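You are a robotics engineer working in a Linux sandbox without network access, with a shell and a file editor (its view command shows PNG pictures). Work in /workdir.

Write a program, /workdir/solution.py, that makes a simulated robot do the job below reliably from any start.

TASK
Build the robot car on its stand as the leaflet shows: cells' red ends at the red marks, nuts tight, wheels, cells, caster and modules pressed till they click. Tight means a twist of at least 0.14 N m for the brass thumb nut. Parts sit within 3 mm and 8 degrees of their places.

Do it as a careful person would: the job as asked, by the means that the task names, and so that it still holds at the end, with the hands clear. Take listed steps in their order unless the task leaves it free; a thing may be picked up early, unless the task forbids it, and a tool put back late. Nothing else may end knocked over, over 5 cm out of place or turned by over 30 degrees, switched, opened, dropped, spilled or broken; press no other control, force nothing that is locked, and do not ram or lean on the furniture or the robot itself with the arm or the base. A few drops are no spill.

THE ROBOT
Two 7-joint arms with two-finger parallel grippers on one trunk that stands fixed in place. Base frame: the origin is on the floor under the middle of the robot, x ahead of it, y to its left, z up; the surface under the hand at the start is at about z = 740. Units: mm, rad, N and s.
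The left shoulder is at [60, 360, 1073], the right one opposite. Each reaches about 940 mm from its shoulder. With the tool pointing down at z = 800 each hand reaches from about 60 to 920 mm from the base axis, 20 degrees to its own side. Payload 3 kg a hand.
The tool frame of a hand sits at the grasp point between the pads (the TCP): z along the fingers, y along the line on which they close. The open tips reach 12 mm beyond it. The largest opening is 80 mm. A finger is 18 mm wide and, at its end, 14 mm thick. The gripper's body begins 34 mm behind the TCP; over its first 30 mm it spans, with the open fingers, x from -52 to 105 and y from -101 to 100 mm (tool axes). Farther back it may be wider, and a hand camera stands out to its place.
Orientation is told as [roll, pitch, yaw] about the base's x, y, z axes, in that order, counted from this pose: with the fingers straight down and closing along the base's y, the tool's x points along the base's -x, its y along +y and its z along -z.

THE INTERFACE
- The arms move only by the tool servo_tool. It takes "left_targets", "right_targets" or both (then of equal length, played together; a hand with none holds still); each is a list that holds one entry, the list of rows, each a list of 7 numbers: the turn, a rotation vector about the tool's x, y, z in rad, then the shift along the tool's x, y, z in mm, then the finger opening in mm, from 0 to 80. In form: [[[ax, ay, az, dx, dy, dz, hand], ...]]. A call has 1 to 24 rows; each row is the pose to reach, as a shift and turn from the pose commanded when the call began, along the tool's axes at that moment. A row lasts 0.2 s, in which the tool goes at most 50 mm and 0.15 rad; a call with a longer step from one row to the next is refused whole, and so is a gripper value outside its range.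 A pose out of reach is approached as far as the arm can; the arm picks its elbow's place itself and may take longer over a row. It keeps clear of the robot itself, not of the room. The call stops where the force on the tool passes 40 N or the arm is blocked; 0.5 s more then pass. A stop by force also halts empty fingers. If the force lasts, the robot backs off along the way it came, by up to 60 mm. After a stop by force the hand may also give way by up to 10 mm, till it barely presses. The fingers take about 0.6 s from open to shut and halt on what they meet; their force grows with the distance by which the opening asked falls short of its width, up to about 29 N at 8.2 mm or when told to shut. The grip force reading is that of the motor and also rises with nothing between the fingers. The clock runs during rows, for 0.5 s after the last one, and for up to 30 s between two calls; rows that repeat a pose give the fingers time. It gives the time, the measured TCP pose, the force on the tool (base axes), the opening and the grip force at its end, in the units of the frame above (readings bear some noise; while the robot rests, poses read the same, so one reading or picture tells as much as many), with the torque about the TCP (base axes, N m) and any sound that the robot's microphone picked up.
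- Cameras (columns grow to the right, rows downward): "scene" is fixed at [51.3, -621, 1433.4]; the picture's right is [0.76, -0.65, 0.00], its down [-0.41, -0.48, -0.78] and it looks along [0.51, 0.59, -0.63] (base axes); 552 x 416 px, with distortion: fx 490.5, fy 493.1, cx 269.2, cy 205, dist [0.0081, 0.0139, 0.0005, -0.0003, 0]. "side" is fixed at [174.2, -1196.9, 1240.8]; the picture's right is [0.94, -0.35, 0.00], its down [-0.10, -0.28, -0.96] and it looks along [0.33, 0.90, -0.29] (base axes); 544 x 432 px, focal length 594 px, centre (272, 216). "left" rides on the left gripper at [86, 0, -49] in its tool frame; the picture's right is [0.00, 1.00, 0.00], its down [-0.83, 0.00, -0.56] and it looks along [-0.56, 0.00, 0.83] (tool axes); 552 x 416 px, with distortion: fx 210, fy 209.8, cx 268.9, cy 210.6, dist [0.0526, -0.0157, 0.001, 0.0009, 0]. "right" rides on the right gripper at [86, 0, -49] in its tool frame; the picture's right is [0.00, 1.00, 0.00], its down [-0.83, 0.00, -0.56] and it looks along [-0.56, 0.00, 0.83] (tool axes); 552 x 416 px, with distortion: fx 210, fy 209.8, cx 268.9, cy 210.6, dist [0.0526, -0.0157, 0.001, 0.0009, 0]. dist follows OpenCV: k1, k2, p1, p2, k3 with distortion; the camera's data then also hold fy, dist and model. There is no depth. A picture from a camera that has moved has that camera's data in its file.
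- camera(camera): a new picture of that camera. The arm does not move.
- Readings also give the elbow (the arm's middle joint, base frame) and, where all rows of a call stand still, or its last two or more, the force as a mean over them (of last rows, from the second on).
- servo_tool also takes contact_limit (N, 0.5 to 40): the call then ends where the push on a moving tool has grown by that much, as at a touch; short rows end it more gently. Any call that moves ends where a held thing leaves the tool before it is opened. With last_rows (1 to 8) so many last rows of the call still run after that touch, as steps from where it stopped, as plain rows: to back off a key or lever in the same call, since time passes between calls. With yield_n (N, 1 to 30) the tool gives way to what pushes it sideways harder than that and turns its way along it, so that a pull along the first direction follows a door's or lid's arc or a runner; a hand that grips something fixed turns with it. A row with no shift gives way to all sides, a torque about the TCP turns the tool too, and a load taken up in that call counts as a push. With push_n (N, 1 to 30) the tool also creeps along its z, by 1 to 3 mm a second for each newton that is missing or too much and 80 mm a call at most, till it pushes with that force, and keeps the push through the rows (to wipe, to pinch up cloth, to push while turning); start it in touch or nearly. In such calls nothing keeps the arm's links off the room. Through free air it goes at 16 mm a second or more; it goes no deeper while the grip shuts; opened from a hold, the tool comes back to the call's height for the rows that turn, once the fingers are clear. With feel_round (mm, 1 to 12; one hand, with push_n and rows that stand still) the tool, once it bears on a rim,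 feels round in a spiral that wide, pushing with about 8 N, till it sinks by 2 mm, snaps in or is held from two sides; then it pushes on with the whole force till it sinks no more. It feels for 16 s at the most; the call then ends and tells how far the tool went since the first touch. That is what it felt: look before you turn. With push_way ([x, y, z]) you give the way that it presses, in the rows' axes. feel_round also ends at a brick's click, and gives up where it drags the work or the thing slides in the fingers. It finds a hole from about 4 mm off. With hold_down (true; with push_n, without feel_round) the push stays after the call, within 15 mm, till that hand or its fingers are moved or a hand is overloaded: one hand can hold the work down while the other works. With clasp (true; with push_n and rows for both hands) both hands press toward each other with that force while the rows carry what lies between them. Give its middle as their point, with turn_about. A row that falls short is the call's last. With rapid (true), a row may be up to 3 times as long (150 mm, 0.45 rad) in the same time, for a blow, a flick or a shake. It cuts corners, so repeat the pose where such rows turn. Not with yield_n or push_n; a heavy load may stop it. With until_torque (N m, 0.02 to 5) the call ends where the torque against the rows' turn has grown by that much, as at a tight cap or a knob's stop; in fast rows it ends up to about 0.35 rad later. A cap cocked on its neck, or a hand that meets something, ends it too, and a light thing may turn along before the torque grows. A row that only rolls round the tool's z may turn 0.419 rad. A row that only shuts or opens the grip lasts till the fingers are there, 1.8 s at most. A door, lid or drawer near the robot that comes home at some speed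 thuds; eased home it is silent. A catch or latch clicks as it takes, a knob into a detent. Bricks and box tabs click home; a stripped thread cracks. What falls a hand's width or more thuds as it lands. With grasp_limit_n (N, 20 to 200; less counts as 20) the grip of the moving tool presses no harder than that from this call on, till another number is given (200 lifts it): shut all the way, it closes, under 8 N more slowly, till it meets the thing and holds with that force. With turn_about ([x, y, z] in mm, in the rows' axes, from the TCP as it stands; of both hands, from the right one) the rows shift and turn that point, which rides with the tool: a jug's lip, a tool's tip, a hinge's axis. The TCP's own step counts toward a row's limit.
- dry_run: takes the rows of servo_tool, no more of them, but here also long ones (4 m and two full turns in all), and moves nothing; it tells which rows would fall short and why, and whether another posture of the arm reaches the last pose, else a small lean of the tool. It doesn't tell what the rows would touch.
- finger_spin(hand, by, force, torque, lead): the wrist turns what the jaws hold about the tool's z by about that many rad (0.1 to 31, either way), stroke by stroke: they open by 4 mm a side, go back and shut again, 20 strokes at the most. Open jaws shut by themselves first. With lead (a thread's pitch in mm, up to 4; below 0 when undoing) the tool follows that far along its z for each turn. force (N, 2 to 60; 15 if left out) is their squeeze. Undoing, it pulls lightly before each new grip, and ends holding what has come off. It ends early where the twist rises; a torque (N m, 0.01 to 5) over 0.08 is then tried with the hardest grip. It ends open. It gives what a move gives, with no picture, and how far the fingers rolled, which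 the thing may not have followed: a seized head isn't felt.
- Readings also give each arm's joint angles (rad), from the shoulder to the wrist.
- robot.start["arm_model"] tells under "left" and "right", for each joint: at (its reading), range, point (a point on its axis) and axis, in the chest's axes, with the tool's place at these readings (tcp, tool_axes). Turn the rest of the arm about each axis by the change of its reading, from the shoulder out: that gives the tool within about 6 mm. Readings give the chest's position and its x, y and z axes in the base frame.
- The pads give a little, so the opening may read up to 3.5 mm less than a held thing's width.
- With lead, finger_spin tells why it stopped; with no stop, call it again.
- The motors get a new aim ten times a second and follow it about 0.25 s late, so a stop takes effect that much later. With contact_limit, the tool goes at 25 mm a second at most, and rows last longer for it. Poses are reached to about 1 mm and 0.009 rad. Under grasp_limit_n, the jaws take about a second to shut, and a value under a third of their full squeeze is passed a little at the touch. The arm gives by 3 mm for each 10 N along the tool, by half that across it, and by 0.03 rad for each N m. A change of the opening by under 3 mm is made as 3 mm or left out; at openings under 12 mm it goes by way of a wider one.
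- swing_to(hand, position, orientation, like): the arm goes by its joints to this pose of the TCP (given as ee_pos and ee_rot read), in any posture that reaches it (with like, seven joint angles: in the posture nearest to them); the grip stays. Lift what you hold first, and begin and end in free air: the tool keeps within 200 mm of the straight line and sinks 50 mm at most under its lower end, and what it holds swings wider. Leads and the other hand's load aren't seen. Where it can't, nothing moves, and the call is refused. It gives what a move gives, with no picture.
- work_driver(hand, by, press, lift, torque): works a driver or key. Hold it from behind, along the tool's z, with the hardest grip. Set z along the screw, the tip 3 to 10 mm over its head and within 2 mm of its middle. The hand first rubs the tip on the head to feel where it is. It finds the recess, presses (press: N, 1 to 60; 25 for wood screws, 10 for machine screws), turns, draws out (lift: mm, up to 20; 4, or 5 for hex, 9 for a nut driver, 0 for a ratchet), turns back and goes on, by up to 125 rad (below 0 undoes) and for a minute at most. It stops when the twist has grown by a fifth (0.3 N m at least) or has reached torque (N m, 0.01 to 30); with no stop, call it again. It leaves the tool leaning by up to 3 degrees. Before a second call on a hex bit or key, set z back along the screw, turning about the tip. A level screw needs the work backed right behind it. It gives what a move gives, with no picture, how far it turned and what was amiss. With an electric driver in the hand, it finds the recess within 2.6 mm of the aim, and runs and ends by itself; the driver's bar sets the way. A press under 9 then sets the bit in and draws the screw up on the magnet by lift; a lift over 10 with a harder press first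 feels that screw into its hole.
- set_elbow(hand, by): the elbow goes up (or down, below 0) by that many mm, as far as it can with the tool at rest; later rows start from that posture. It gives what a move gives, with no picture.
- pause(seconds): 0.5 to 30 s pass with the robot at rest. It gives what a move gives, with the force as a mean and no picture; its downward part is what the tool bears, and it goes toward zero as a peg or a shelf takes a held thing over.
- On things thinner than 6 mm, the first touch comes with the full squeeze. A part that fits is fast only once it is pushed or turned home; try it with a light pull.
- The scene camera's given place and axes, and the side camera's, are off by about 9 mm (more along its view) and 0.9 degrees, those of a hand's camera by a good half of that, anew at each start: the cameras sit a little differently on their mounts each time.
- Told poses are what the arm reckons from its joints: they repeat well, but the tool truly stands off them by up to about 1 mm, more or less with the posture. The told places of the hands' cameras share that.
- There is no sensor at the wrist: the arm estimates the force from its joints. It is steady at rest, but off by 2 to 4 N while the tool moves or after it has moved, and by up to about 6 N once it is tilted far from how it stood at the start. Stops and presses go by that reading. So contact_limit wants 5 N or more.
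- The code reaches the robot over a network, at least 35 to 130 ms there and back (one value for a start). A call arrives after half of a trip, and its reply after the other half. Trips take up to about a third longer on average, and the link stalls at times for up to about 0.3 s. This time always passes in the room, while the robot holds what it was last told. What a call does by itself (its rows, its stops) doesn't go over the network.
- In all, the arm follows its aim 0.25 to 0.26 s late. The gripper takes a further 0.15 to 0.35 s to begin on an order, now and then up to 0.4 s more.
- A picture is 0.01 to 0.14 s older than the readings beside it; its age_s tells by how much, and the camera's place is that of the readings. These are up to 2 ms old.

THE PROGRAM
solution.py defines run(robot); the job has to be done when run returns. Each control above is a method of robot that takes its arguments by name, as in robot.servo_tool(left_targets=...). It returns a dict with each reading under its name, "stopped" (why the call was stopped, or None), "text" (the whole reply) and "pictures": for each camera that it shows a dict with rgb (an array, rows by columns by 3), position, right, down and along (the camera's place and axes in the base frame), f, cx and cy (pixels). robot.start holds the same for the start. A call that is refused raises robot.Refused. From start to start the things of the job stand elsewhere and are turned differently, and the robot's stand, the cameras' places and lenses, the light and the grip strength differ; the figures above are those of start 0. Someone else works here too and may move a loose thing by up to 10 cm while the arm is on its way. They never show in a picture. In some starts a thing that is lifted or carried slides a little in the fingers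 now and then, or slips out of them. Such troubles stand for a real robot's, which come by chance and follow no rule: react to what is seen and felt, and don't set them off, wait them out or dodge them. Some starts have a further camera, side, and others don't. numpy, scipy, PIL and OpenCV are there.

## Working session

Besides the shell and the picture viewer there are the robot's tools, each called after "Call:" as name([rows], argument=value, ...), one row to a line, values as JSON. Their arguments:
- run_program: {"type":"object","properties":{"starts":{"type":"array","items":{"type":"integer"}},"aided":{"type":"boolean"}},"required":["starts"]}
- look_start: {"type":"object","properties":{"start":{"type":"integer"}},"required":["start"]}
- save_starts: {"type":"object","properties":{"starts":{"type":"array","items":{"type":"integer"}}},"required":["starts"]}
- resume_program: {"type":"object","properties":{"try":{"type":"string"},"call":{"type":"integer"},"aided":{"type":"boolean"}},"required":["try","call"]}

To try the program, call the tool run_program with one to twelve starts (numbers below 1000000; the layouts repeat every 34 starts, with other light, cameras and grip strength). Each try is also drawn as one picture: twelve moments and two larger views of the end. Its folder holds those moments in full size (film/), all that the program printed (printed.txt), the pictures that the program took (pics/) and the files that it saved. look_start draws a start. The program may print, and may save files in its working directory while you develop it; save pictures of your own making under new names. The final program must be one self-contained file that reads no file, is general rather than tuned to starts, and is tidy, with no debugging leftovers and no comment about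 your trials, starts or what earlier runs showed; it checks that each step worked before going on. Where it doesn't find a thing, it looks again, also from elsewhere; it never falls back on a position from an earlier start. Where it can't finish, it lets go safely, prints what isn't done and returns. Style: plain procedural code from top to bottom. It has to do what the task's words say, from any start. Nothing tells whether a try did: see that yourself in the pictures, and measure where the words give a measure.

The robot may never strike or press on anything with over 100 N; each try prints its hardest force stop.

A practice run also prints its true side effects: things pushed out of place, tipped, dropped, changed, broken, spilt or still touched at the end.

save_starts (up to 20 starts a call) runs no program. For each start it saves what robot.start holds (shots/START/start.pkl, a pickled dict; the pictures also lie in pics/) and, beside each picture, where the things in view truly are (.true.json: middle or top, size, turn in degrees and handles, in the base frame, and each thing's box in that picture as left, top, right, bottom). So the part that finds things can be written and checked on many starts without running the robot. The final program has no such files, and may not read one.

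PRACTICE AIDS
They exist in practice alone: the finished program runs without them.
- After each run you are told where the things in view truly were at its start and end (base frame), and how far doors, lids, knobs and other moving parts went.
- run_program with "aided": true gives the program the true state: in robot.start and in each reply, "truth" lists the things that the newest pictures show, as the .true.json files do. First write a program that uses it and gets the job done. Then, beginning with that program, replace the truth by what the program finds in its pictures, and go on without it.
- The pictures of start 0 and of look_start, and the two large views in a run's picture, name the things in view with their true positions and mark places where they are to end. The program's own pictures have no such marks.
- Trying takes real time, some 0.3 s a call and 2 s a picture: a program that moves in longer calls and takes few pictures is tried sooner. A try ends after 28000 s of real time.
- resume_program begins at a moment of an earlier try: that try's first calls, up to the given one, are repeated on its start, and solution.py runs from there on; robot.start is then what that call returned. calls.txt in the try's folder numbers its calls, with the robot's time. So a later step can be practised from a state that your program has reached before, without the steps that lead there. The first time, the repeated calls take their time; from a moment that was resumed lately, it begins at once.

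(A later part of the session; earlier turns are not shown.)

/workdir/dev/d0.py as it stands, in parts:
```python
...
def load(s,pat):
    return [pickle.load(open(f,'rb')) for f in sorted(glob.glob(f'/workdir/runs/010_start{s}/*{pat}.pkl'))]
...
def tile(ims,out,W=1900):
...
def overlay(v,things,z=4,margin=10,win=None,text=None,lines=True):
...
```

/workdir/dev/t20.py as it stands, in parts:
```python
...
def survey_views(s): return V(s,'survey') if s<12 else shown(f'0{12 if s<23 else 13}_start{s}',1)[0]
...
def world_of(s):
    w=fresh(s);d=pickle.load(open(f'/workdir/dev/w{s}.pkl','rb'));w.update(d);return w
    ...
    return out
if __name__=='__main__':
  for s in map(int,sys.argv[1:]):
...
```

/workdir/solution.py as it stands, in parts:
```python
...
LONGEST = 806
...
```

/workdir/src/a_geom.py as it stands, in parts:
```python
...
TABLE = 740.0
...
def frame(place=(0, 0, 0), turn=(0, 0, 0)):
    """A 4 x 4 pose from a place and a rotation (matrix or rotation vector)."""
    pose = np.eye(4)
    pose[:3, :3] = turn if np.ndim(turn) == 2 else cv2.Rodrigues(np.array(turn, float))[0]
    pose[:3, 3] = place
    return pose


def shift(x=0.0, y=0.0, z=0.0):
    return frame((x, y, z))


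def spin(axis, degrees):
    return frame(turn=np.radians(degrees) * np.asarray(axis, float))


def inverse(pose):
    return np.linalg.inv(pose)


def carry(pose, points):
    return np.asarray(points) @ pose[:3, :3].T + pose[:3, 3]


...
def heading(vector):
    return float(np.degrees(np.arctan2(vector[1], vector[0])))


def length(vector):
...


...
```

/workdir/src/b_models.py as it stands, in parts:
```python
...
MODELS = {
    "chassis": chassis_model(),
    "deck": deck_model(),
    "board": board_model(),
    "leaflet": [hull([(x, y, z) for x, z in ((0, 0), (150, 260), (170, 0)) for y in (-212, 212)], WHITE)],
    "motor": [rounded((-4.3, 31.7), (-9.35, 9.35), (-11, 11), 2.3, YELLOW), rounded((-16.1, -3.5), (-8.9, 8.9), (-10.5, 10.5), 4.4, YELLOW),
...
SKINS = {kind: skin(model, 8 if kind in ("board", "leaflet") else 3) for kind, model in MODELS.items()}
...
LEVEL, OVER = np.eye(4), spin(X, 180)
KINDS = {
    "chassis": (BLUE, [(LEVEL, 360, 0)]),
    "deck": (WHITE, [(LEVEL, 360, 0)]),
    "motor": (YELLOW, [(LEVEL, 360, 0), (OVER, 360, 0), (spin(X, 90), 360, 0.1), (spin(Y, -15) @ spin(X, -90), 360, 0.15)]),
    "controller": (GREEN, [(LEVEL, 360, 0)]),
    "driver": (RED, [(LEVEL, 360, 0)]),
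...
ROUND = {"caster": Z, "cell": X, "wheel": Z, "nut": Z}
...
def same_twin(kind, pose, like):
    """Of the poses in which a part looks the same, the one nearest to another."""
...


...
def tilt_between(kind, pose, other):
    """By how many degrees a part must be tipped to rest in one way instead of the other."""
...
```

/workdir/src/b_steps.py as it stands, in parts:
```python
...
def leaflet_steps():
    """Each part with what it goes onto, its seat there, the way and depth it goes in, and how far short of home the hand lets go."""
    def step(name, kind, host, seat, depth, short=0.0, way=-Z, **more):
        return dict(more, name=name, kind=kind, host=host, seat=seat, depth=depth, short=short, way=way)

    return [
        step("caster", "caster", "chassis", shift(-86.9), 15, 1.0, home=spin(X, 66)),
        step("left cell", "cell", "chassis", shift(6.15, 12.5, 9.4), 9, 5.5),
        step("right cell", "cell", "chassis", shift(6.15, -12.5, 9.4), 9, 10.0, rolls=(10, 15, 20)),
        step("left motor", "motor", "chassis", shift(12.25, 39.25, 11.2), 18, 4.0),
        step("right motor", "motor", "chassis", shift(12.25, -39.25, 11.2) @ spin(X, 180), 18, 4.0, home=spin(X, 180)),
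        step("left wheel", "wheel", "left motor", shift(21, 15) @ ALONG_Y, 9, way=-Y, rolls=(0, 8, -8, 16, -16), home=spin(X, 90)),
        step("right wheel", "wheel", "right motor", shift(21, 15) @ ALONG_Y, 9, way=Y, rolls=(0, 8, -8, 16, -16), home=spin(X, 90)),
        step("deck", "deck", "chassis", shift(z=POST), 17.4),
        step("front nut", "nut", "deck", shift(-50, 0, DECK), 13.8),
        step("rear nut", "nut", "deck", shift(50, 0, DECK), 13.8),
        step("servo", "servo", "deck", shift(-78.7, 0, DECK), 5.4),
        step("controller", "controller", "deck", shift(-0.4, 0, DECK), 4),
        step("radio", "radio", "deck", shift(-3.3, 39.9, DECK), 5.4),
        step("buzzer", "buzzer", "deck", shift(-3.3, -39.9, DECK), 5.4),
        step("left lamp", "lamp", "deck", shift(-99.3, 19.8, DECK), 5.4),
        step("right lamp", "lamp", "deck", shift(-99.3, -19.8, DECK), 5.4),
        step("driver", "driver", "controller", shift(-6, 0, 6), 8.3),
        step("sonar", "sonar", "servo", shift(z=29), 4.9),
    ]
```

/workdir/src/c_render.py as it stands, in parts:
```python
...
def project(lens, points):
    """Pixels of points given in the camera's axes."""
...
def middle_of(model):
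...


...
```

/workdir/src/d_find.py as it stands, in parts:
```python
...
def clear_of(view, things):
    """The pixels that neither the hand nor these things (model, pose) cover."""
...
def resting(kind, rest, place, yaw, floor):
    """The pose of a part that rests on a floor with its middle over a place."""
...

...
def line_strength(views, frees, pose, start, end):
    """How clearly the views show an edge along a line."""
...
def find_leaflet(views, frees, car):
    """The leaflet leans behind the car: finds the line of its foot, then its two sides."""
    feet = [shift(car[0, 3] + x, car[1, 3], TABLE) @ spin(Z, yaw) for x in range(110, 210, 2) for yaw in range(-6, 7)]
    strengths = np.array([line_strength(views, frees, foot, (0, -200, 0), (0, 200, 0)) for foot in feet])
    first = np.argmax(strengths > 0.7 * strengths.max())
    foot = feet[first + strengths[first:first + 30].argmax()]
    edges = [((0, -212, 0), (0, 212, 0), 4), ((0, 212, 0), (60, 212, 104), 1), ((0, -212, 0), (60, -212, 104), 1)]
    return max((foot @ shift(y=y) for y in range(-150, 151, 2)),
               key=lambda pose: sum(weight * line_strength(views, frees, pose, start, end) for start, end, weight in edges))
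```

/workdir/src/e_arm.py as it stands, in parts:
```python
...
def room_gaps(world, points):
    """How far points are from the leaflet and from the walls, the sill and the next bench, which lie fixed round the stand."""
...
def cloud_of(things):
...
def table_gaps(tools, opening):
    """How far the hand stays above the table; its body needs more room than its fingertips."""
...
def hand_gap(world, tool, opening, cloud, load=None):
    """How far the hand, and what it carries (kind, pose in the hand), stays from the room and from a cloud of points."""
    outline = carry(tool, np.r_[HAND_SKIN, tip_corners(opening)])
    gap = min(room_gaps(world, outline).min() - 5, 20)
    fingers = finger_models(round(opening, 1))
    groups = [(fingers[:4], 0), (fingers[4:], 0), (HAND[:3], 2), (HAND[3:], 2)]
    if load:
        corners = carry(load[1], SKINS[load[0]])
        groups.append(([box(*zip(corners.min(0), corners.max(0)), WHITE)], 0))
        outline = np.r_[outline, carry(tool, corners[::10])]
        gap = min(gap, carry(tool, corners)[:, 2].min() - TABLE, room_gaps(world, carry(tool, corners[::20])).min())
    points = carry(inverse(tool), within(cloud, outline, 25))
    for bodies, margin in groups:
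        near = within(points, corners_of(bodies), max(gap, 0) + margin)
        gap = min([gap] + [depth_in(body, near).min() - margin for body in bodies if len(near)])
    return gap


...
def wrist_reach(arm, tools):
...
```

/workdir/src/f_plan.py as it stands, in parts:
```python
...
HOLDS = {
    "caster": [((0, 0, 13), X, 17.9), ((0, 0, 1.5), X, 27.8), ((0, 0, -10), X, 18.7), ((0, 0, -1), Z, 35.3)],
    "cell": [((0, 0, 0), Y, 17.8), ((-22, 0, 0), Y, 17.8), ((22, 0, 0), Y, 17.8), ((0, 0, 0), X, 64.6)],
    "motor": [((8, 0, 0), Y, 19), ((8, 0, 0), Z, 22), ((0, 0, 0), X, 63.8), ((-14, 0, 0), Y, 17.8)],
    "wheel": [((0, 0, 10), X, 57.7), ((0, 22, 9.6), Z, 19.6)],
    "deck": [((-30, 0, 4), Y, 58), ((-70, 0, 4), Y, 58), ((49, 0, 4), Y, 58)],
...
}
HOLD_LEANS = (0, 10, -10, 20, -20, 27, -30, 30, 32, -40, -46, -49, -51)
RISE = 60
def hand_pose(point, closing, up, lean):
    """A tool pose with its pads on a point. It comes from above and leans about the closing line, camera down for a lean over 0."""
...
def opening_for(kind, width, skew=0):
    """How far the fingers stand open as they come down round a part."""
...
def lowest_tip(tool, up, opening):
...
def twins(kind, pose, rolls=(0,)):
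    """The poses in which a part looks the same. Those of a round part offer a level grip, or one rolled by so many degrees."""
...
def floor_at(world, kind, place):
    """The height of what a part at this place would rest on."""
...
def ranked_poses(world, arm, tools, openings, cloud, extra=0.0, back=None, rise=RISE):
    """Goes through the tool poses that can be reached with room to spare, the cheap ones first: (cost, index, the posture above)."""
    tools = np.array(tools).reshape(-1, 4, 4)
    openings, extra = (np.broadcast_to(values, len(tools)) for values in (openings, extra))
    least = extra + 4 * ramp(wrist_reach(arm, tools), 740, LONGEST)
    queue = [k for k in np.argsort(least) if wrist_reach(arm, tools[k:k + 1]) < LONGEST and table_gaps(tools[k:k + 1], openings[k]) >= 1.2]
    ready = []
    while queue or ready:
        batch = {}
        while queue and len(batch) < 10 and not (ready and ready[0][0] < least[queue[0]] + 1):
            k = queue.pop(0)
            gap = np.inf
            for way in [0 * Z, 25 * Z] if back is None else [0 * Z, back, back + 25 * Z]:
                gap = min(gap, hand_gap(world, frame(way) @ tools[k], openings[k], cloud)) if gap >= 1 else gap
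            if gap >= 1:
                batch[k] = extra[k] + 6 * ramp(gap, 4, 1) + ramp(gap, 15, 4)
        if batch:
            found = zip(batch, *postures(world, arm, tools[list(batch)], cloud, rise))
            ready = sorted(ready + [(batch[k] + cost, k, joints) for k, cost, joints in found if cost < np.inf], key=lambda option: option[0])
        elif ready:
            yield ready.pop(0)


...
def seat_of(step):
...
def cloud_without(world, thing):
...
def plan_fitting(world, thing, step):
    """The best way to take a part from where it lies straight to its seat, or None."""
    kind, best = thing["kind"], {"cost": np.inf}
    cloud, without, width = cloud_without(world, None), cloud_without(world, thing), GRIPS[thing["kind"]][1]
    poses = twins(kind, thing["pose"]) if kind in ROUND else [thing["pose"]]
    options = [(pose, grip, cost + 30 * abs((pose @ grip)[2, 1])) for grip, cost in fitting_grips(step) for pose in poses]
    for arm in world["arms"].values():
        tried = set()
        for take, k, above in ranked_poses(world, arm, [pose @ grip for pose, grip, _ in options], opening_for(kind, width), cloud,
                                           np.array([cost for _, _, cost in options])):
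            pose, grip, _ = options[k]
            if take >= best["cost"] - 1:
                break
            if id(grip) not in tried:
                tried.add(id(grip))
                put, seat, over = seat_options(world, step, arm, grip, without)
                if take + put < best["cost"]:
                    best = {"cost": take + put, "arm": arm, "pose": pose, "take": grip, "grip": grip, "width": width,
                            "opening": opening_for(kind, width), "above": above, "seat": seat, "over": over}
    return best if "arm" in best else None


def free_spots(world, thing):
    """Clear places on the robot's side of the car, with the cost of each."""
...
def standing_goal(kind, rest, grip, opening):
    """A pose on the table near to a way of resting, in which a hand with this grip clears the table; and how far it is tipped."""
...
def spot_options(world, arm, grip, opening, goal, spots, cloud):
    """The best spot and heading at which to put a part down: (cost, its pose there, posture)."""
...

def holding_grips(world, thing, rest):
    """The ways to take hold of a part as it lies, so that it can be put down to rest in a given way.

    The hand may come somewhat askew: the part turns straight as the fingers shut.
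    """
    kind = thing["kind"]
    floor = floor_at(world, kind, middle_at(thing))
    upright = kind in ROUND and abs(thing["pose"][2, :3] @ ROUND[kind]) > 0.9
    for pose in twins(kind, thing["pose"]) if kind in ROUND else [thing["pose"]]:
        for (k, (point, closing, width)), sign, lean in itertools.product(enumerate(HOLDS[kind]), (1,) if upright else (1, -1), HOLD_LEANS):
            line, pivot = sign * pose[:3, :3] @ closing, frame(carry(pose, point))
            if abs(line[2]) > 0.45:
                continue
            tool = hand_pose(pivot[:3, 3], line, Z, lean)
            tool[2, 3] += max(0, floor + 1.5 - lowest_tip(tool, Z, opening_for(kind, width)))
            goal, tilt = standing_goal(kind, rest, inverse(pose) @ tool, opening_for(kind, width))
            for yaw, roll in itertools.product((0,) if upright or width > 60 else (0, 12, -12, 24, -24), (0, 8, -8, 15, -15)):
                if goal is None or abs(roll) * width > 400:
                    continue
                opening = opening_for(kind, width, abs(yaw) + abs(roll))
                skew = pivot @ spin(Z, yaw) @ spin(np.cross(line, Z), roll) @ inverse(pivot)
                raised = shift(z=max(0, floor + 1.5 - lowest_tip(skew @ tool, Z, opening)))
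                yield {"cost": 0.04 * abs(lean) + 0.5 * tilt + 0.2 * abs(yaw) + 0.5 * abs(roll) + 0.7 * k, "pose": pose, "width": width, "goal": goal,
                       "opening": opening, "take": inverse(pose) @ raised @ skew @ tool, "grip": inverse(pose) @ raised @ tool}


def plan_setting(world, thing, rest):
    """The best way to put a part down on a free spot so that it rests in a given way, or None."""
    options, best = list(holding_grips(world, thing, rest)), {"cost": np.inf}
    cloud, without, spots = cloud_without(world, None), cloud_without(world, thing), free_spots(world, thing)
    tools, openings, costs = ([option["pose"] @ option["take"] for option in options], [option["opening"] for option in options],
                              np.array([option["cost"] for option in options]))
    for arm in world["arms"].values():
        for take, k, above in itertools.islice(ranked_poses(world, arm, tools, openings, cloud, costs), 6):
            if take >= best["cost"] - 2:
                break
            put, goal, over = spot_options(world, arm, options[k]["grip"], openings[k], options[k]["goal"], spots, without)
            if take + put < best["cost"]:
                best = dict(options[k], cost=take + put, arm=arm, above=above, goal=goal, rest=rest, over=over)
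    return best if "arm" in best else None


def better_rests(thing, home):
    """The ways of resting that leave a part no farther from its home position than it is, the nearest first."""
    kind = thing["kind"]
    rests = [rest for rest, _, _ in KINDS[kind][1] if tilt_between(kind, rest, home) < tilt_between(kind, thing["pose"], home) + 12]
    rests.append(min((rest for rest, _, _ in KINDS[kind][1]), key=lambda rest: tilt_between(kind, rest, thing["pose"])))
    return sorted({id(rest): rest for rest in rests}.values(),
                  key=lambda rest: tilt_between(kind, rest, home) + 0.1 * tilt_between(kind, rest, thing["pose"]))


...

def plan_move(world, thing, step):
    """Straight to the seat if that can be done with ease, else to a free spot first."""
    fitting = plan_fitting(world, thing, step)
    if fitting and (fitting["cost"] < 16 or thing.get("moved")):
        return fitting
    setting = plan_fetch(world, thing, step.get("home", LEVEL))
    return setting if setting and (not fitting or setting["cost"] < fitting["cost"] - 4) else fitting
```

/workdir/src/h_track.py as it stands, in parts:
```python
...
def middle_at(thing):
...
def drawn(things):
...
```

View /workdir/v/a.png

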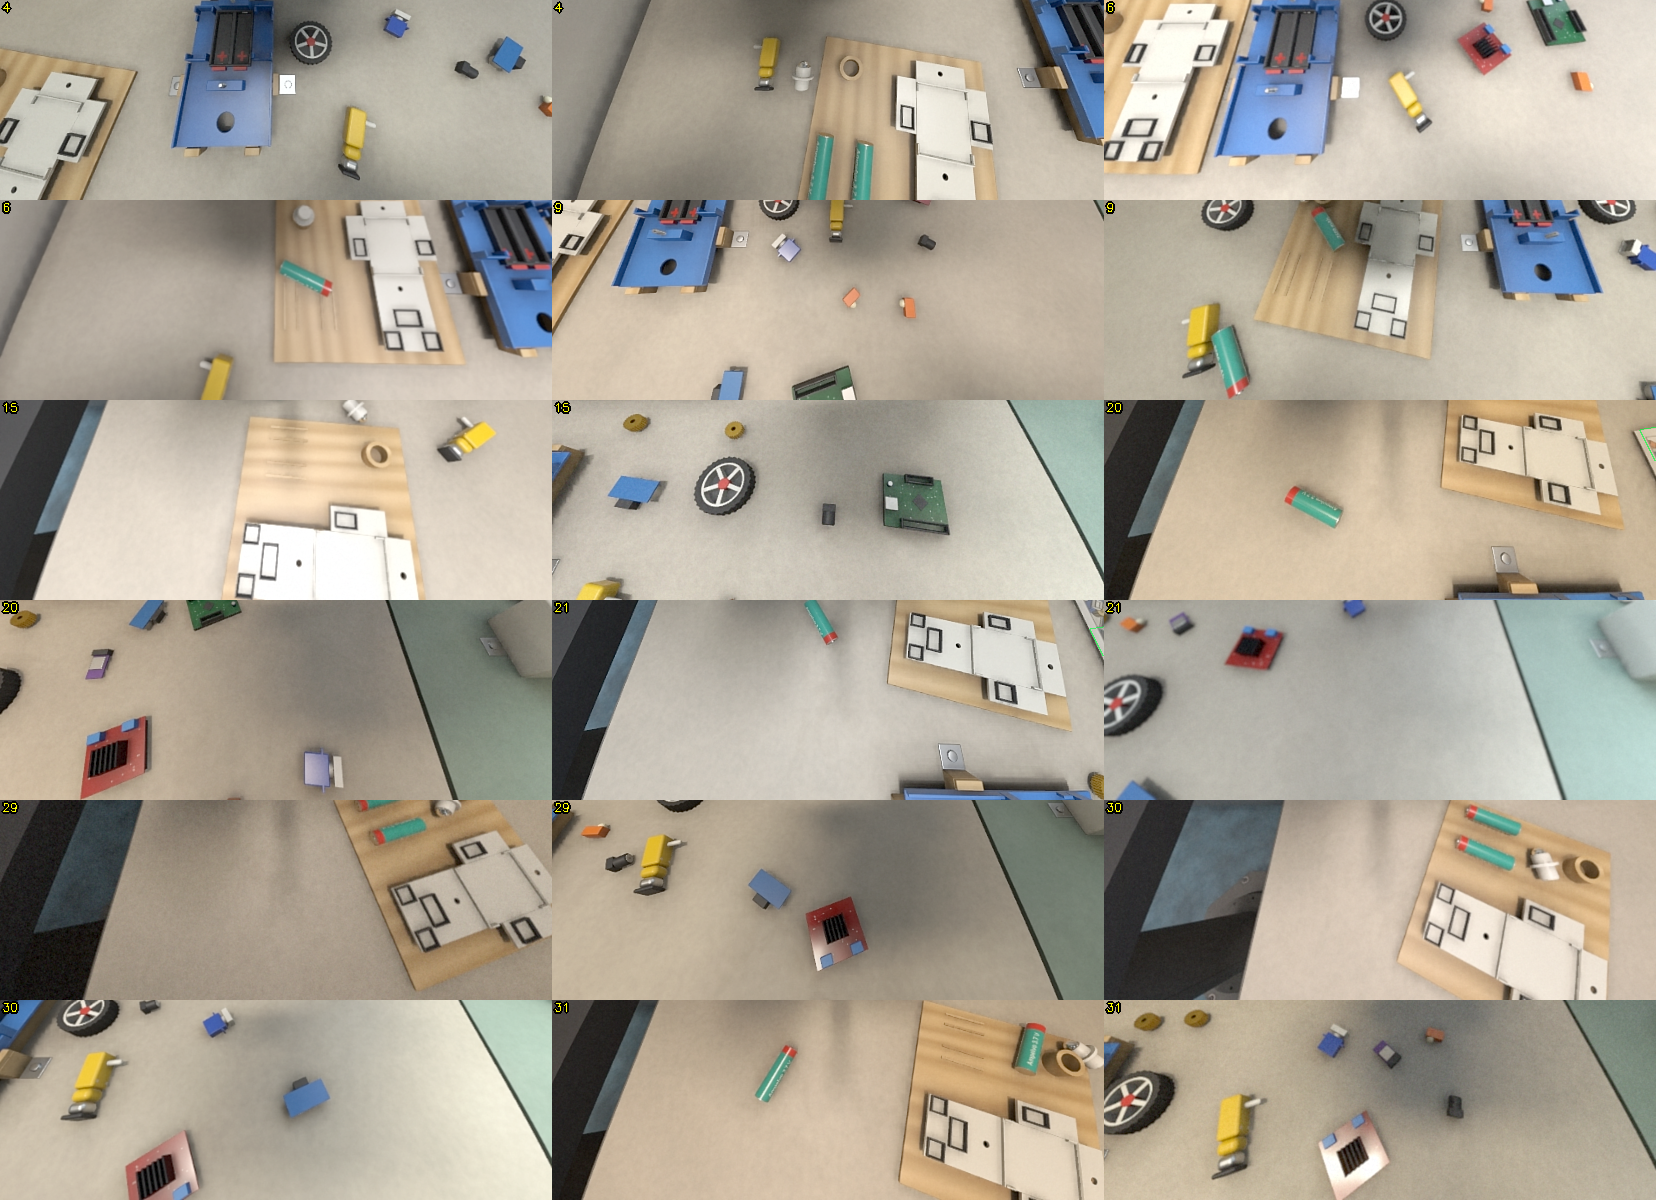

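```bash
cd /workdir/dev; export OMP_NUM_THREADS=1 OPENBLAS_NUM_THREADS=1; cat > t29.py <<'E'
from t17 import *
ims=[]
for s in (4,6,9,15,20,21,29,30,31):
    w=world_of(s);L=shift(w['car']['pose'][0,3]+159,w['car']['pose'][1,3],740)
    vs=survey_views(s)
    def sc(v):
        P=carry(inverse(v['camera'])@L,np.linspace((0,-212,0),(0,212,0),30));p=project(v['lens'],P);return ((p[:,0]>0)&(p[:,0]<552)&(p[:,1]>0)&(p[:,1]<300)&(P[:,2]>0)).sum()
    v=max(vs,key=sc)
    im=overlay(v,[(MODELS['leaflet'],L)],1,win=np.array([0,40,552,340]),text=f'{s}');ims.append(im)
tile(ims,'a',1700)
E
python t29.py
```

```text
(no output)
```

View /workdir/v/a.png

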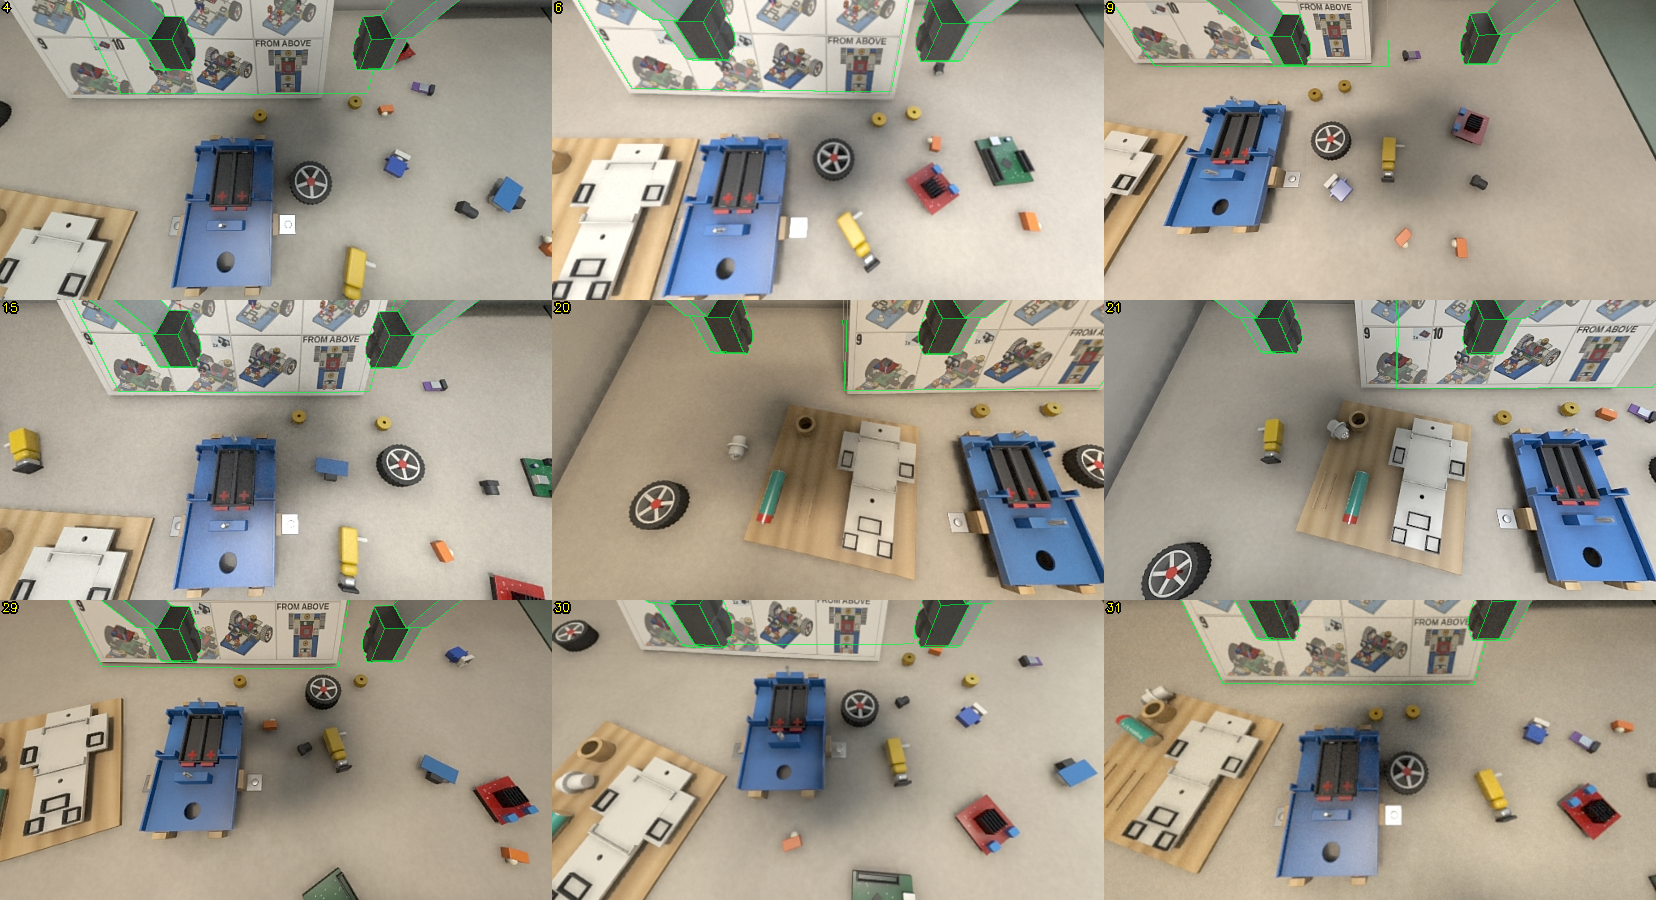

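```bash
cd /workdir/dev; export OMP_NUM_THREADS=1 OPENBLAS_NUM_THREADS=1; cat > t29.py <<'E'
from t17 import *
ims=[]
for s in (4,6,9,10,11,15,16,18,20,21,29,30):
    w=world_of(s);L=w['leaflet']
    vs=survey_views(s)
    def sc(v):
        P=carry(inverse(v['camera'])@L,np.linspace((0,-212,0),(0,212,0),30));p=project(v['lens'],P);return ((p[:,0]>0)&(p[:,0]<552)&(p[:,1]>0)&(p[:,1]<300)&(P[:,2]>0)).sum()
    v=max(vs,key=sc);p=project(v['lens'],carry(inverse(v['camera'])@L,[(0,-212,0),(0,212,0)])).astype(int)
    im=overlay(v,[(MODELS['leaflet'],L)],2,win=np.array([max(0,p[:,0].min()-20),p[:,1].min()-20,min(552,p[:,0].max()+20),p[:,1].max()+40]),text=f'{s}');ims.append(im)
tile(ims,'a',1500)
E
python t29.py
```

```text
(no output)
```

View /workdir/v/a.png

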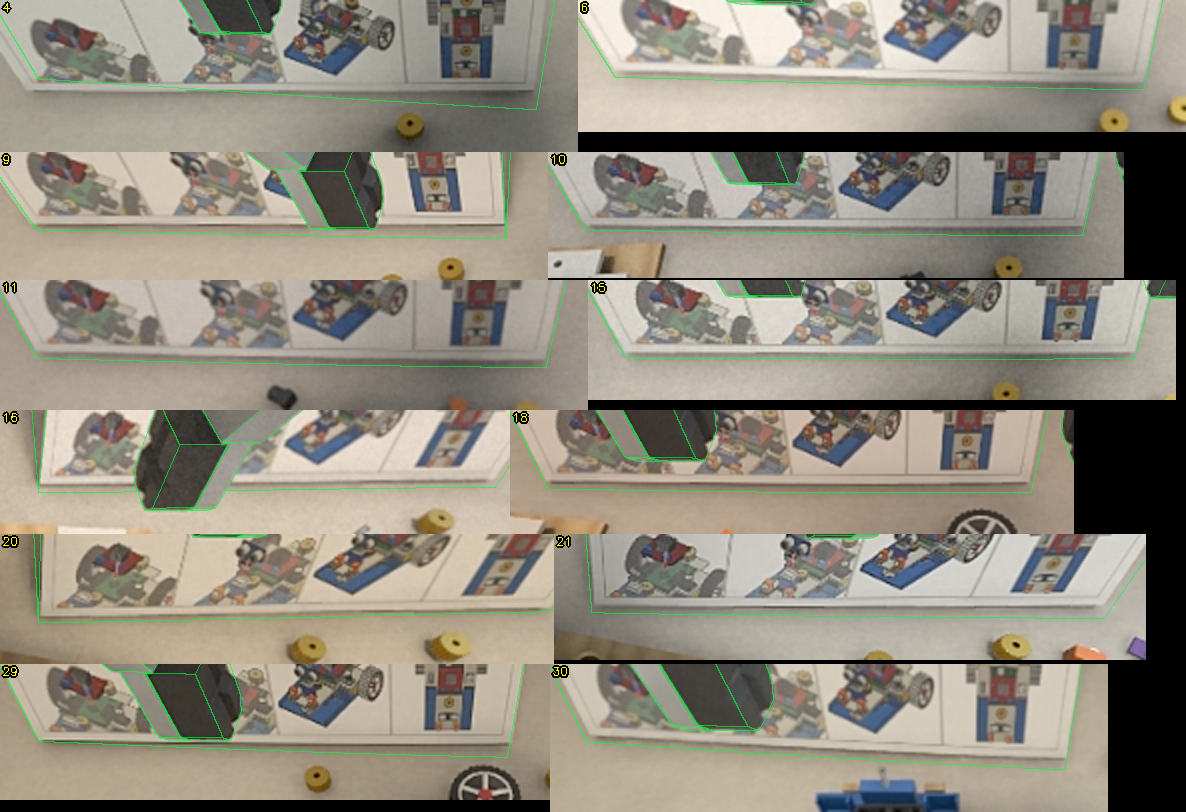

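```bash
cd /workdir && python - <<'E'
p='src/d_find.py';s=open(p).read()
a=s.index('    feet = [shift(car');b=s.index('    edges = [((0, -212')
s=s[:a]+'''    feet = np.array([[shift(car[0, 3] + x, car[1, 3], TABLE) @ spin(Z, yaw) for x in range(110, 200, 2)] for yaw in range(-6, 7)])
    strengths = np.array([[line_strength(views, frees, foot, (0, -200, 0), (0, 200, 0)) for foot in row] for row in feet])
    best = strengths.max(1).argmax()
    first = np.argmax(strengths[best] > 0.7 * strengths.max())
    foot = feet[best, first + strengths[best, first:first + 3].argmax()]
'''+s[b:]
open(p,'w').write(s)
p='src/e_arm.py';s=open(p).read()
s=s.replace("gap = min(room_gaps(world, outline).min() - 5, 20)","gap = min(room_gaps(world, outline).min() - 3, 20)")
open(p,'w').write(s)
E
cd dev; export OMP_NUM_THREADS=1 OPENBLAS_NUM_THREADS=1; cat > t30.py <<'E'
from t17 import *
for s in map(int,sys.argv[1:]):
    d=pickle.load(open(f'w{s}.pkl','rb'));vs=survey_views(s);old=d['leaflet']
    L=d['leaflet']=find_leaflet(vs,[clear_of(v,drawn([d['car']])) for v in vs],d['car']['pose']);pickle.dump(d,open(f'w{s}.pkl','wb'))
    if np.abs(L-old).max()>.01: print(s,(old-d['car']['pose'])[:2,3].round(),round(heading(old[:2,0])),'->',(L-d['car']['pose'])[:2,3].round(),round(heading(L[:2,0])))
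E
(python t30.py $(seq 0 2 33) & python t30.py $(seq 1 2 33); wait)
```

```text
0 [156.   2.] 0 -> [158.   0.] 0
4 [145.  78.] -4 -> [145.  76.] 1
8 [156.   0.] 0 -> [158.   0.] 0
10 [150. -12.] 0 -> [150. -14.] 1
14 [158.   0.] 0 -> [160.   0.] 0
30 [121.  68.] -4 -> [123.  68.] -4
32 [158.   0.] 0 -> [160.   0.] 0
3 [158.   0.] 0 -> [160.   0.] 0
9 [155.  30.] -1 -> [154.  28.] 0
21 [149.  64.] -1 -> [150.  62.] 0
29 [160.   6.] -2 -> [160.   0.] 1
31 [158.   2.] -2 -> [158.   0.] 0
```

```bash
cd /workdir && python - <<'E'
p='src/f_plan.py';s=open(p).read()
a=s.index('def holding_grips');b=s.index('def better_rests')
s=s[:a]+'''def holding_grips(world, thing, rest):
    """The ways to take hold of a part so that it can be put down to rest in a given way.

    With no way given it is put down as it lay, and then the hand may also come askew.
    """
    kind, heights = thing["kind"], cloud_of([thing])[1:, 2]
    levels = [floor_at(world, kind, middle_at(thing)) + 1.5, heights.min() + 1.5, heights.min() + 0.35 * np.ptp(heights)]
    upright = kind in ROUND and abs(thing["pose"][2, :3] @ ROUND[kind]) > 0.9
    skews = [(0, 0)] if rest is not None else list(itertools.product((0,) if upright else (0, 12, -12, 24, -24, 36, -36), (0, 8, -8, 15, -15)))
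    for pose in twins(kind, thing["pose"]) if kind in ROUND else [thing["pose"]]:
        for (k, (point, closing, width)), sign, (yaw, roll) in itertools.product(enumerate(HOLDS[kind]), (1,) if upright else (1, -1), skews):
            line, opening = sign * pose[:3, :3] @ closing, opening_for(kind, width, abs(yaw) + abs(roll))
            if abs(line[2]) > 0.45 or abs(roll) * width > 400 or abs(yaw) * width > 1300:
                continue
            line = (spin(Z, yaw) @ spin(np.cross(line, Z), roll))[:3, :3] @ line
            for lean in HOLD_LEANS:
                tool = hand_pose(carry(pose, point), line, Z, lean)
                for higher, lift in enumerate(np.unique(np.maximum(0, levels - lowest_tip(tool, Z, opening)).round())):
                    grip = inverse(pose) @ shift(z=lift) @ tool
                    goal, tilt = (resting(kind, pose, (0, 0), 0, TABLE), 0) if rest is None else standing_goal(kind, rest, grip, opening)
                    if goal is not None:
                        yield {"cost": 0.04 * abs(lean) + 0.5 * tilt + 0.2 * abs(yaw) + 0.4 * abs(roll) + 0.7 * k + 3 * higher, "pose": pose,
                               "grip": grip, "width": width, "opening": opening, "askew": bool(yaw or roll), "goal": goal}


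def plan_setting(world, thing, rest):
    """The best way to put a part down on a free spot so that it rests in a given way, or None."""
    options, best = list(holding_grips(world, thing, rest)), {"cost": np.inf}
    cloud, without, spots = cloud_without(world, None), cloud_without(world, thing), free_spots(world, thing)
    tools = [option["pose"] @ option["grip"] for option in options]
    openings, costs = (np.array([option[key] for option in options]) for key in ("opening", "cost"))
    for arm in world["arms"].values():
        for take, k, above in itertools.islice(ranked_poses(world, arm, tools, openings, cloud, costs), 6):
            if take >= best["cost"] - 2:
                break
            put, goal, over = spot_options(world, arm, options[k]["grip"], openings[k], options[k]["goal"], spots, without)
            if take + put < best["cost"]:
                best = dict(options[k], cost=take + put, arm=arm, above=above, goal=goal, over=over)
    return best if "arm" in best else None


'''+s[b:]
a=s.index('def better_rests');b=s.index('def plan_move')
s=s[:a]+'''def better_rests(thing):
    """The ways of resting that leave a part no farther from the one it is fitted from, the nearest first."""
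    kind, home = thing["kind"], thing.get("home", HOMES.get(thing["kind"], LEVEL))
    rests = [rest for rest, _, _ in KINDS[kind][1] if tilt_between(kind, rest, home) < tilt_between(kind, thing["pose"], home) + 12]
    return sorted(rests, key=lambda rest: tilt_between(kind, rest, home) + 0.1 * tilt_between(kind, rest, thing["pose"]))


def plan_fetch(world, thing):
    """To a free spot, and turned toward its way of being fitted as far as that can be done with ease."""
    best = None
    for rest in better_rests(thing) + [None]:
        setting = plan_setting(world, thing, rest)
        if setting and (not best or setting["cost"] < best["cost"] - 8):
            best = setting
        if best and best["cost"] < 14:
            break
    return best


'''+s[b:]
s=s.replace('''    setting = plan_fetch(world, thing, step.get("home", LEVEL))''','''    setting = plan_fetch(world, thing)''')
s=s.replace('''"pose": pose, "take": grip, "grip": grip, "width": width,
                            "opening": opening_for(kind, width), "above"''','''"pose": pose, "grip": grip, "width": width, "askew": False,
                            "opening": opening_for(kind, width), "above"''')
s=s.replace('''HOLD_LEANS = (''','''HOMES = {"caster": spin(X, 66), "wheel": spin(X, 90)}
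HOLD_LEANS = (''')
s=s.replace('''    queue = [k for k in np.argsort(least) if wrist_reach(arm, tools[k:k + 1]) < LONGEST and table_gaps(tools[k:k + 1], openings[k]) >= 1.2]
''','''    queue = [k for k in np.flatnonzero(wrist_reach(arm, tools) < LONGEST) if table_gaps(tools[k:k + 1], openings[k]) >= 1]
    queue.sort(key=lambda k: least[k])
''')
s+='''

def in_the_way(world, step):
    """The loose things that lie where a part has to pass on its way into its seat."""
    seats = [frame(-step["way"] * back) @ seat_of(step) for back in (0, step["depth"] + 10)]
    swept = cKDTree(np.concatenate([carry(seat, SKINS[step["kind"]]) for seat in seats]))
    return [thing for thing in world["things"] if thing["state"] == "loose" and swept.query(cloud_of([thing]))[0].min() < 4]


def shut_in_later(world, steps):
    """The loose parts that could not be reached any more once the car has grown, or that lie in the way of others."""
    future, parts, early = dict(world, things=list(world["things"])), {"chassis": world["car"]}, []
    for step in steps:
        step = dict(step, host=parts[step["host"]])
        early += in_the_way(future, step)
        thing = next_part(future, step)
        if thing and length(middle_at(thing) - middle_at(world["car"])) < 230 and step["host"] is not world["car"]:
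            plan = plan_move(future, thing, step)
            early += [thing] * (plan is None or plan["cost"] > 22)
        parts[step["name"]] = {"kind": step["kind"], "pose": seat_of(step), "state": "fitted"}
        future["things"] = [other for other in future["things"] + [parts[step["name"]]] if other is not thing and all(other is not e for e in early)]
    return early


def next_part(world, step):
    """Of the parts that would do for a step, the nearest; for a motor, the one that lies the right way up."""
    seat = seat_of(step)
    parts = [thing for thing in world["things"] if thing["kind"] == step["kind"] and thing["state"] in ("loose", "lost")]
    return min(parts, default=None, key=lambda thing: length(middle_at(thing) - seat[:3, 3]) + 1000 * (thing["state"] == "lost")
               + 10 * (thing["kind"] == "motor") * tilt_between("motor", thing["pose"], seat))
'''
open(p,'w').write(s)
p='src/b_steps.py';s=open(p).read()
s=s.replace(', home=spin(X, 66))',')').replace(', home=spin(X, 90))',')').replace(', home=spin(X, 180))',')')
open(p,'w').write(s)
E
cat > dev/t17.py <<'E'
from t20 import *
le=lambda T:np.degrees(np.arccos(min(1,-T[2,2])))*np.sign(-T[2,0])
def apply_set(w,th,p):
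    k=th['kind'];rest=min((r for r,_,_ in KINDS[k][1]),key=lambda r:tilt_between(k,r,p['goal']))
    y=max(range(0,360,5),key=lambda y:np.trace((spin(Z,y)@rest@inverse(same_twin(k,p['goal'],spin(Z,y)@rest)))[:3,:3]));th['pose']=resting(k,rest,carry(p['goal'],middle_of(MODELS[k])),y,740);th['moved']=1
def where(w,th): return tuple(int(v) for v in carry(inverse(w['car']['pose']),middle_at(th))[:2])
def tset(p): return f" {p['arm']['side'][0]}{le(p['pose']@p['grip']):.0f}>{le(p['goal']@p['grip']):.0f}{'*'*p['askew']}[{p['cost']:.0f}]"
if __name__=='__main__':
  for s in map(int,sys.argv[1:]):
    w=world_of(s);named={'chassis':w['car']};out=[];t0=time.time();n=0
    for th in shut_in_later(w,leaflet_steps()):
        p=plan_fetch(w,th);out.append(f"EARLY {th['kind']}{where(w,th)}"+(tset(p) if p else ' FAIL'))
        if p: apply_set(w,th,p);n+=1
    for st in leaflet_steps():
        st['host']=named[st['host']];seat=seat_of(st);th=next_part(w,st)
        if not th: out.append(st['name']+' none');named[st['name']]={'kind':st['kind'],'pose':seat,'state':'fitted'};continue
        if st['kind']=='motor': th['home']=seat
        txt=st['name'].replace('left ','L').replace('right ','R')[:5];bad=False
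        for a in range(4):
            t=time.time();p=plan_move(w,th,st);n+=1
            if p is None: txt+=f" FAIL{where(w,th)}";bad=True;break
            bad|=p['cost']>22 or a>1
            if 'goal' in p:
                txt+=tset(p);apply_set(w,th,p)
            else: txt+=f" {p['arm']['side'][0].upper()}{le(p['pose']@p['grip']):.0f}>{le(st['host']['pose']@p['seat']@p['grip']):.0f}[{p['cost']:.0f}]";break
        th['pose']=seat;th['state']='fitted';named[st['name']]=th
        if bad: out.append(txt)
    print(s,w['car']['pose'][:2,3].round(),'; '.join(out),f'n={n} T={time.time()-t0:.0f}',flush=True)
E
cd dev; export OMP_NUM_THREADS=1 OPENBLAS_NUM_THREADS=1; (timeout 550 python t17.py $(seq 0 2 33) > /tmp/a.txt 2>&1 & timeout 550 python t17.py $(seq 1 2 33) > /tmp/b.txt 2>&1; wait); cat /tmp/a.txt /tmp/b.txt | sort -n
```

```text
              ~~~~~~~~~~~~~^^^^^^^^^^^^^^^^^^^
              ~~~~~~~~~~~~~^^^^^^^^^^^^^^^^^^^
             ~~~~~~~~^~~~~~~~~~~~~~~~~~~~~~~~~~~~~~~~~~~~~
             ~~~~~~~~^~~~~~~~~~~~~~~~~~~~~~~~~~~~~~~~~~~~~
    early += [thing] * (plan is None or plan["cost"] > 22)
    early += [thing] * (plan is None or plan["cost"] > 22)
    for th in shut_in_later(w,leaflet_steps()):
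    for th in shut_in_later(w,leaflet_steps()):
  File "/workdir/dev/t17.py", line 11, in <module>
  File "/workdir/dev/t17.py", line 11, in <module>
  File "/workdir/src/f_plan.py", line 275, in shut_in_later
  File "/workdir/src/f_plan.py", line 275, in shut_in_later
Traceback (most recent call last):
Traceback (most recent call last):
TypeError: can't multiply sequence by non-int of type 'numpy.bool'
TypeError: can't multiply sequence by non-int of type 'numpy.bool'
```

```bash
cd /workdir && python - <<'E'
p='src/f_plan.py';s=open(p).read()
s=s.replace('''            early += [thing] * (plan is None or plan["cost"] > 22)
''','''            if plan is None or plan["cost"] > 22:
                early.append(thing)
''')
open(p,'w').write(s)
E
cd dev; export OMP_NUM_THREADS=1 OPENBLAS_NUM_THREADS=1; (timeout 550 python t17.py $(seq 0 2 33) > /tmp/a.txt 2>&1 & timeout 550 python t17.py $(seq 1 2 33) > /tmp/b.txt 2>&1; wait); cat /tmp/a.txt /tmp/b.txt | sort -n
```

```text
0 [676. -20.] EARLY sonar(0, -81) l0>0[5]; radio r27>27[4] r32>-56[8] R0>0[2]; Llamp l0>-0[1] l-49>35[7] L0>0[5]; Rlamp r20>20[3] l32>-52[6] L0>0[5] n=30 T=12
1 [726.  79.] radio r-20>-20[2] l32>-56[8] L0>0[2]; buzze r-20>-20[4] l32>-52[6] L0>0[4]; Llamp r0>-0[1] l32>-52[6] L0>0[5] n=31 T=27
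2 [675. -69.]  n=28 T=13
3 [676.  31.] EARLY lamp(64, -84) r32>-52[6]; servo r-30>-30[3] l30>-55[4] L0>0[2]; radio r-10>-10[2] l32>-56[8] R0>0[2] n=28 T=14
4 [675. -70.] caste l27>-14[14] l-30>-30[4] l-30>-30[4] l-30>-30[4]; radio r20>20[2] l32>-56[8] L0>0[2] n=31 T=18
5 [675. -70.] EARLY nut(18, -89) r0>0[1]; radio r-0>0[1] l32>-56[8] L0>0[2] n=28 T=12
6 [675. -20.] EARLY deck(-28, 144) r-0>-0[3]; radio r-49>-49*[18] l-46>39[9] L0>0[2]; buzze r-30>-30*[9] l32>-52[6] L0>0[4] n=29 T=12
7 [675.  29.] radio r27>27[3] l32>-56[8] L0>0[2]; buzze r-10>-10[7] l32>-52[6] R0>0[4] n=28 T=14
8 [726. -20.] EARLY buzzer(114, 6) r25>25*[25]; radio r33>33*[12] r32>-56[9] R0>0[2] n=28 T=20
9 [726.  81.] servo l0>-0[1] l-49>36[5] L0>0[2]; radio r-40>-40[9] l32>-56[8] L0>0[2] n=28 T=11
10 [676. -19.] radio r-0>0[1] l32>-56[8] L0>0[2]; buzze r-0>-0*[7] l32>-52[7] L0>0[4] n=29 T=21
11 [675. -69.] servo r10>10[2] r-49>36[7] R0>0[3]; radio r33>33[7] l32>-56[8] R0>0[2]; buzze l25>25*[16] l32>-52[7] R0>0[4]; Rlamp r0>0[1] r32>-52[6] R0>0[5] n=30 T=31
12 [675. -20.] radio l10>10[2] r32>-56[7] L0>0[2]; sonar l-0>0[2] l30>-57[5] L0>0[1] n=28 T=12
13 [726. -70.] EARLY buzzer(97, 10) r10>10[9]; servo r13>13*[8] l30>-55[3] R0>0[3]; radio r0>-0[1] l32>-56[8] L0>0[2] n=29 T=24
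14 [677.  31.] caster none; buzze r0>0[1] l32>-52[6] L0>0[4] n=25 T=9
15 [676. -70.] radio r0>-0[3] l32>-56[8] L0>0[2]; sonar r10>10[3] l30>-57[5] L0>0[1] n=29 T=12
16 [777. -20.] servo r0>0[1] l30>-55[3] L0>0[2]; buzze r0>-0[1] l32>-52[6] R0>0[4] n=28 T=10
17 [676. -70.] EARLY controller(38, 87) l0>0[1]; Rlamp r32>32[7] l-49>35[7] L0>0[5] n=28 T=14
18 [725. -20.] EARLY lamp(93, 18) l18>18*[17]; radio r33>33[7] l32>-56[9] L0>0[2]; buzze l10>10[2] l32>-52[7] R0>0[4]; Llamp r27>27[4] l32>-52[7] R0>0[5] n=32 T=28
19 [726.  29.] EARLY nut(29, -89) r10>10[2]; EARLY controller(105, 19) l10>10*[14]; radio r-41>-41*[13] l32>-56[8] L0>0[2]; Llamp r-0>-0[1] l32>-52[6] L0>0[5] n=33 T=21
20 [676.  30.] sonar r-0>-0[1] l30>-57[5] L0>0[1] n=28 T=27
21 [677.  31.] servo r-0>-0[1] l30>-55[3] L0>0[2]; radio r0>-0[2] l32>-56[8] R0>0[3] n=29 T=13
22 [676. -20.] sonar r27>27[3] l30>-57[5] L0>0[1] n=27 T=13
23 [677.  30.] EARLY lamp(66, -85) l10>10[3]; EARLY nut(16, -97) l10>10[2] n=29 T=16
24 [726. -70.] sonar r13>13*[5] l30>-57[5] L0>0[1] n=29 T=29
25 [775. -70.] servo r32>32[7] l-49>36[3] L0>0[2]; radio r-49>-49[11] l32>-56[8] R0>0[3]; Llamp r-31>-31*[11] l32>-52[6] L0>0[5]; Rlamp r-10>-10[2] l-49>35[7] L0>0[5] n=31 T=13
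26 [676. -20.] EARLY deck(18, 148) l-0>0[2]; Rlamp r20>20[4] l32>-52[7] R0>0[5] n=29 T=13
27 [676. -68.] radio r-0>-0[1] l32>-56[8] L0>0[2] n=29 T=13
28 [677.  80.]  n=28 T=12
29 [726. -19.] EARLY lamp(41, -91) r-0>-0[1]; radio r33>33[11] r32>-56[8] L0>0[2] n=30 T=20
30 [775. -71.] Rwhee l-49>41[9] l-20>-20[2] l-20>-20[2] l-20>-20[2]; radio r28>28[7] l32>-56[8] R0>0[3]; Llamp l10>10[3] l32>-52[7] R0>0[5]; Rlamp r-40>-40*[9] l32>-52[8] L0>0[5] n=33 T=26
31 [675. -70.] caster none n=26 T=13
32 [676. -70.] buzze l-0>-0[1] l32>-52[7] L0>0[4] n=28 T=13
33 [676.  30.] EARLY nut(30, -92) l10>10[2]; servo l-11>-11[4] l30>-55[4] L0>0[2] n=29 T=14
```

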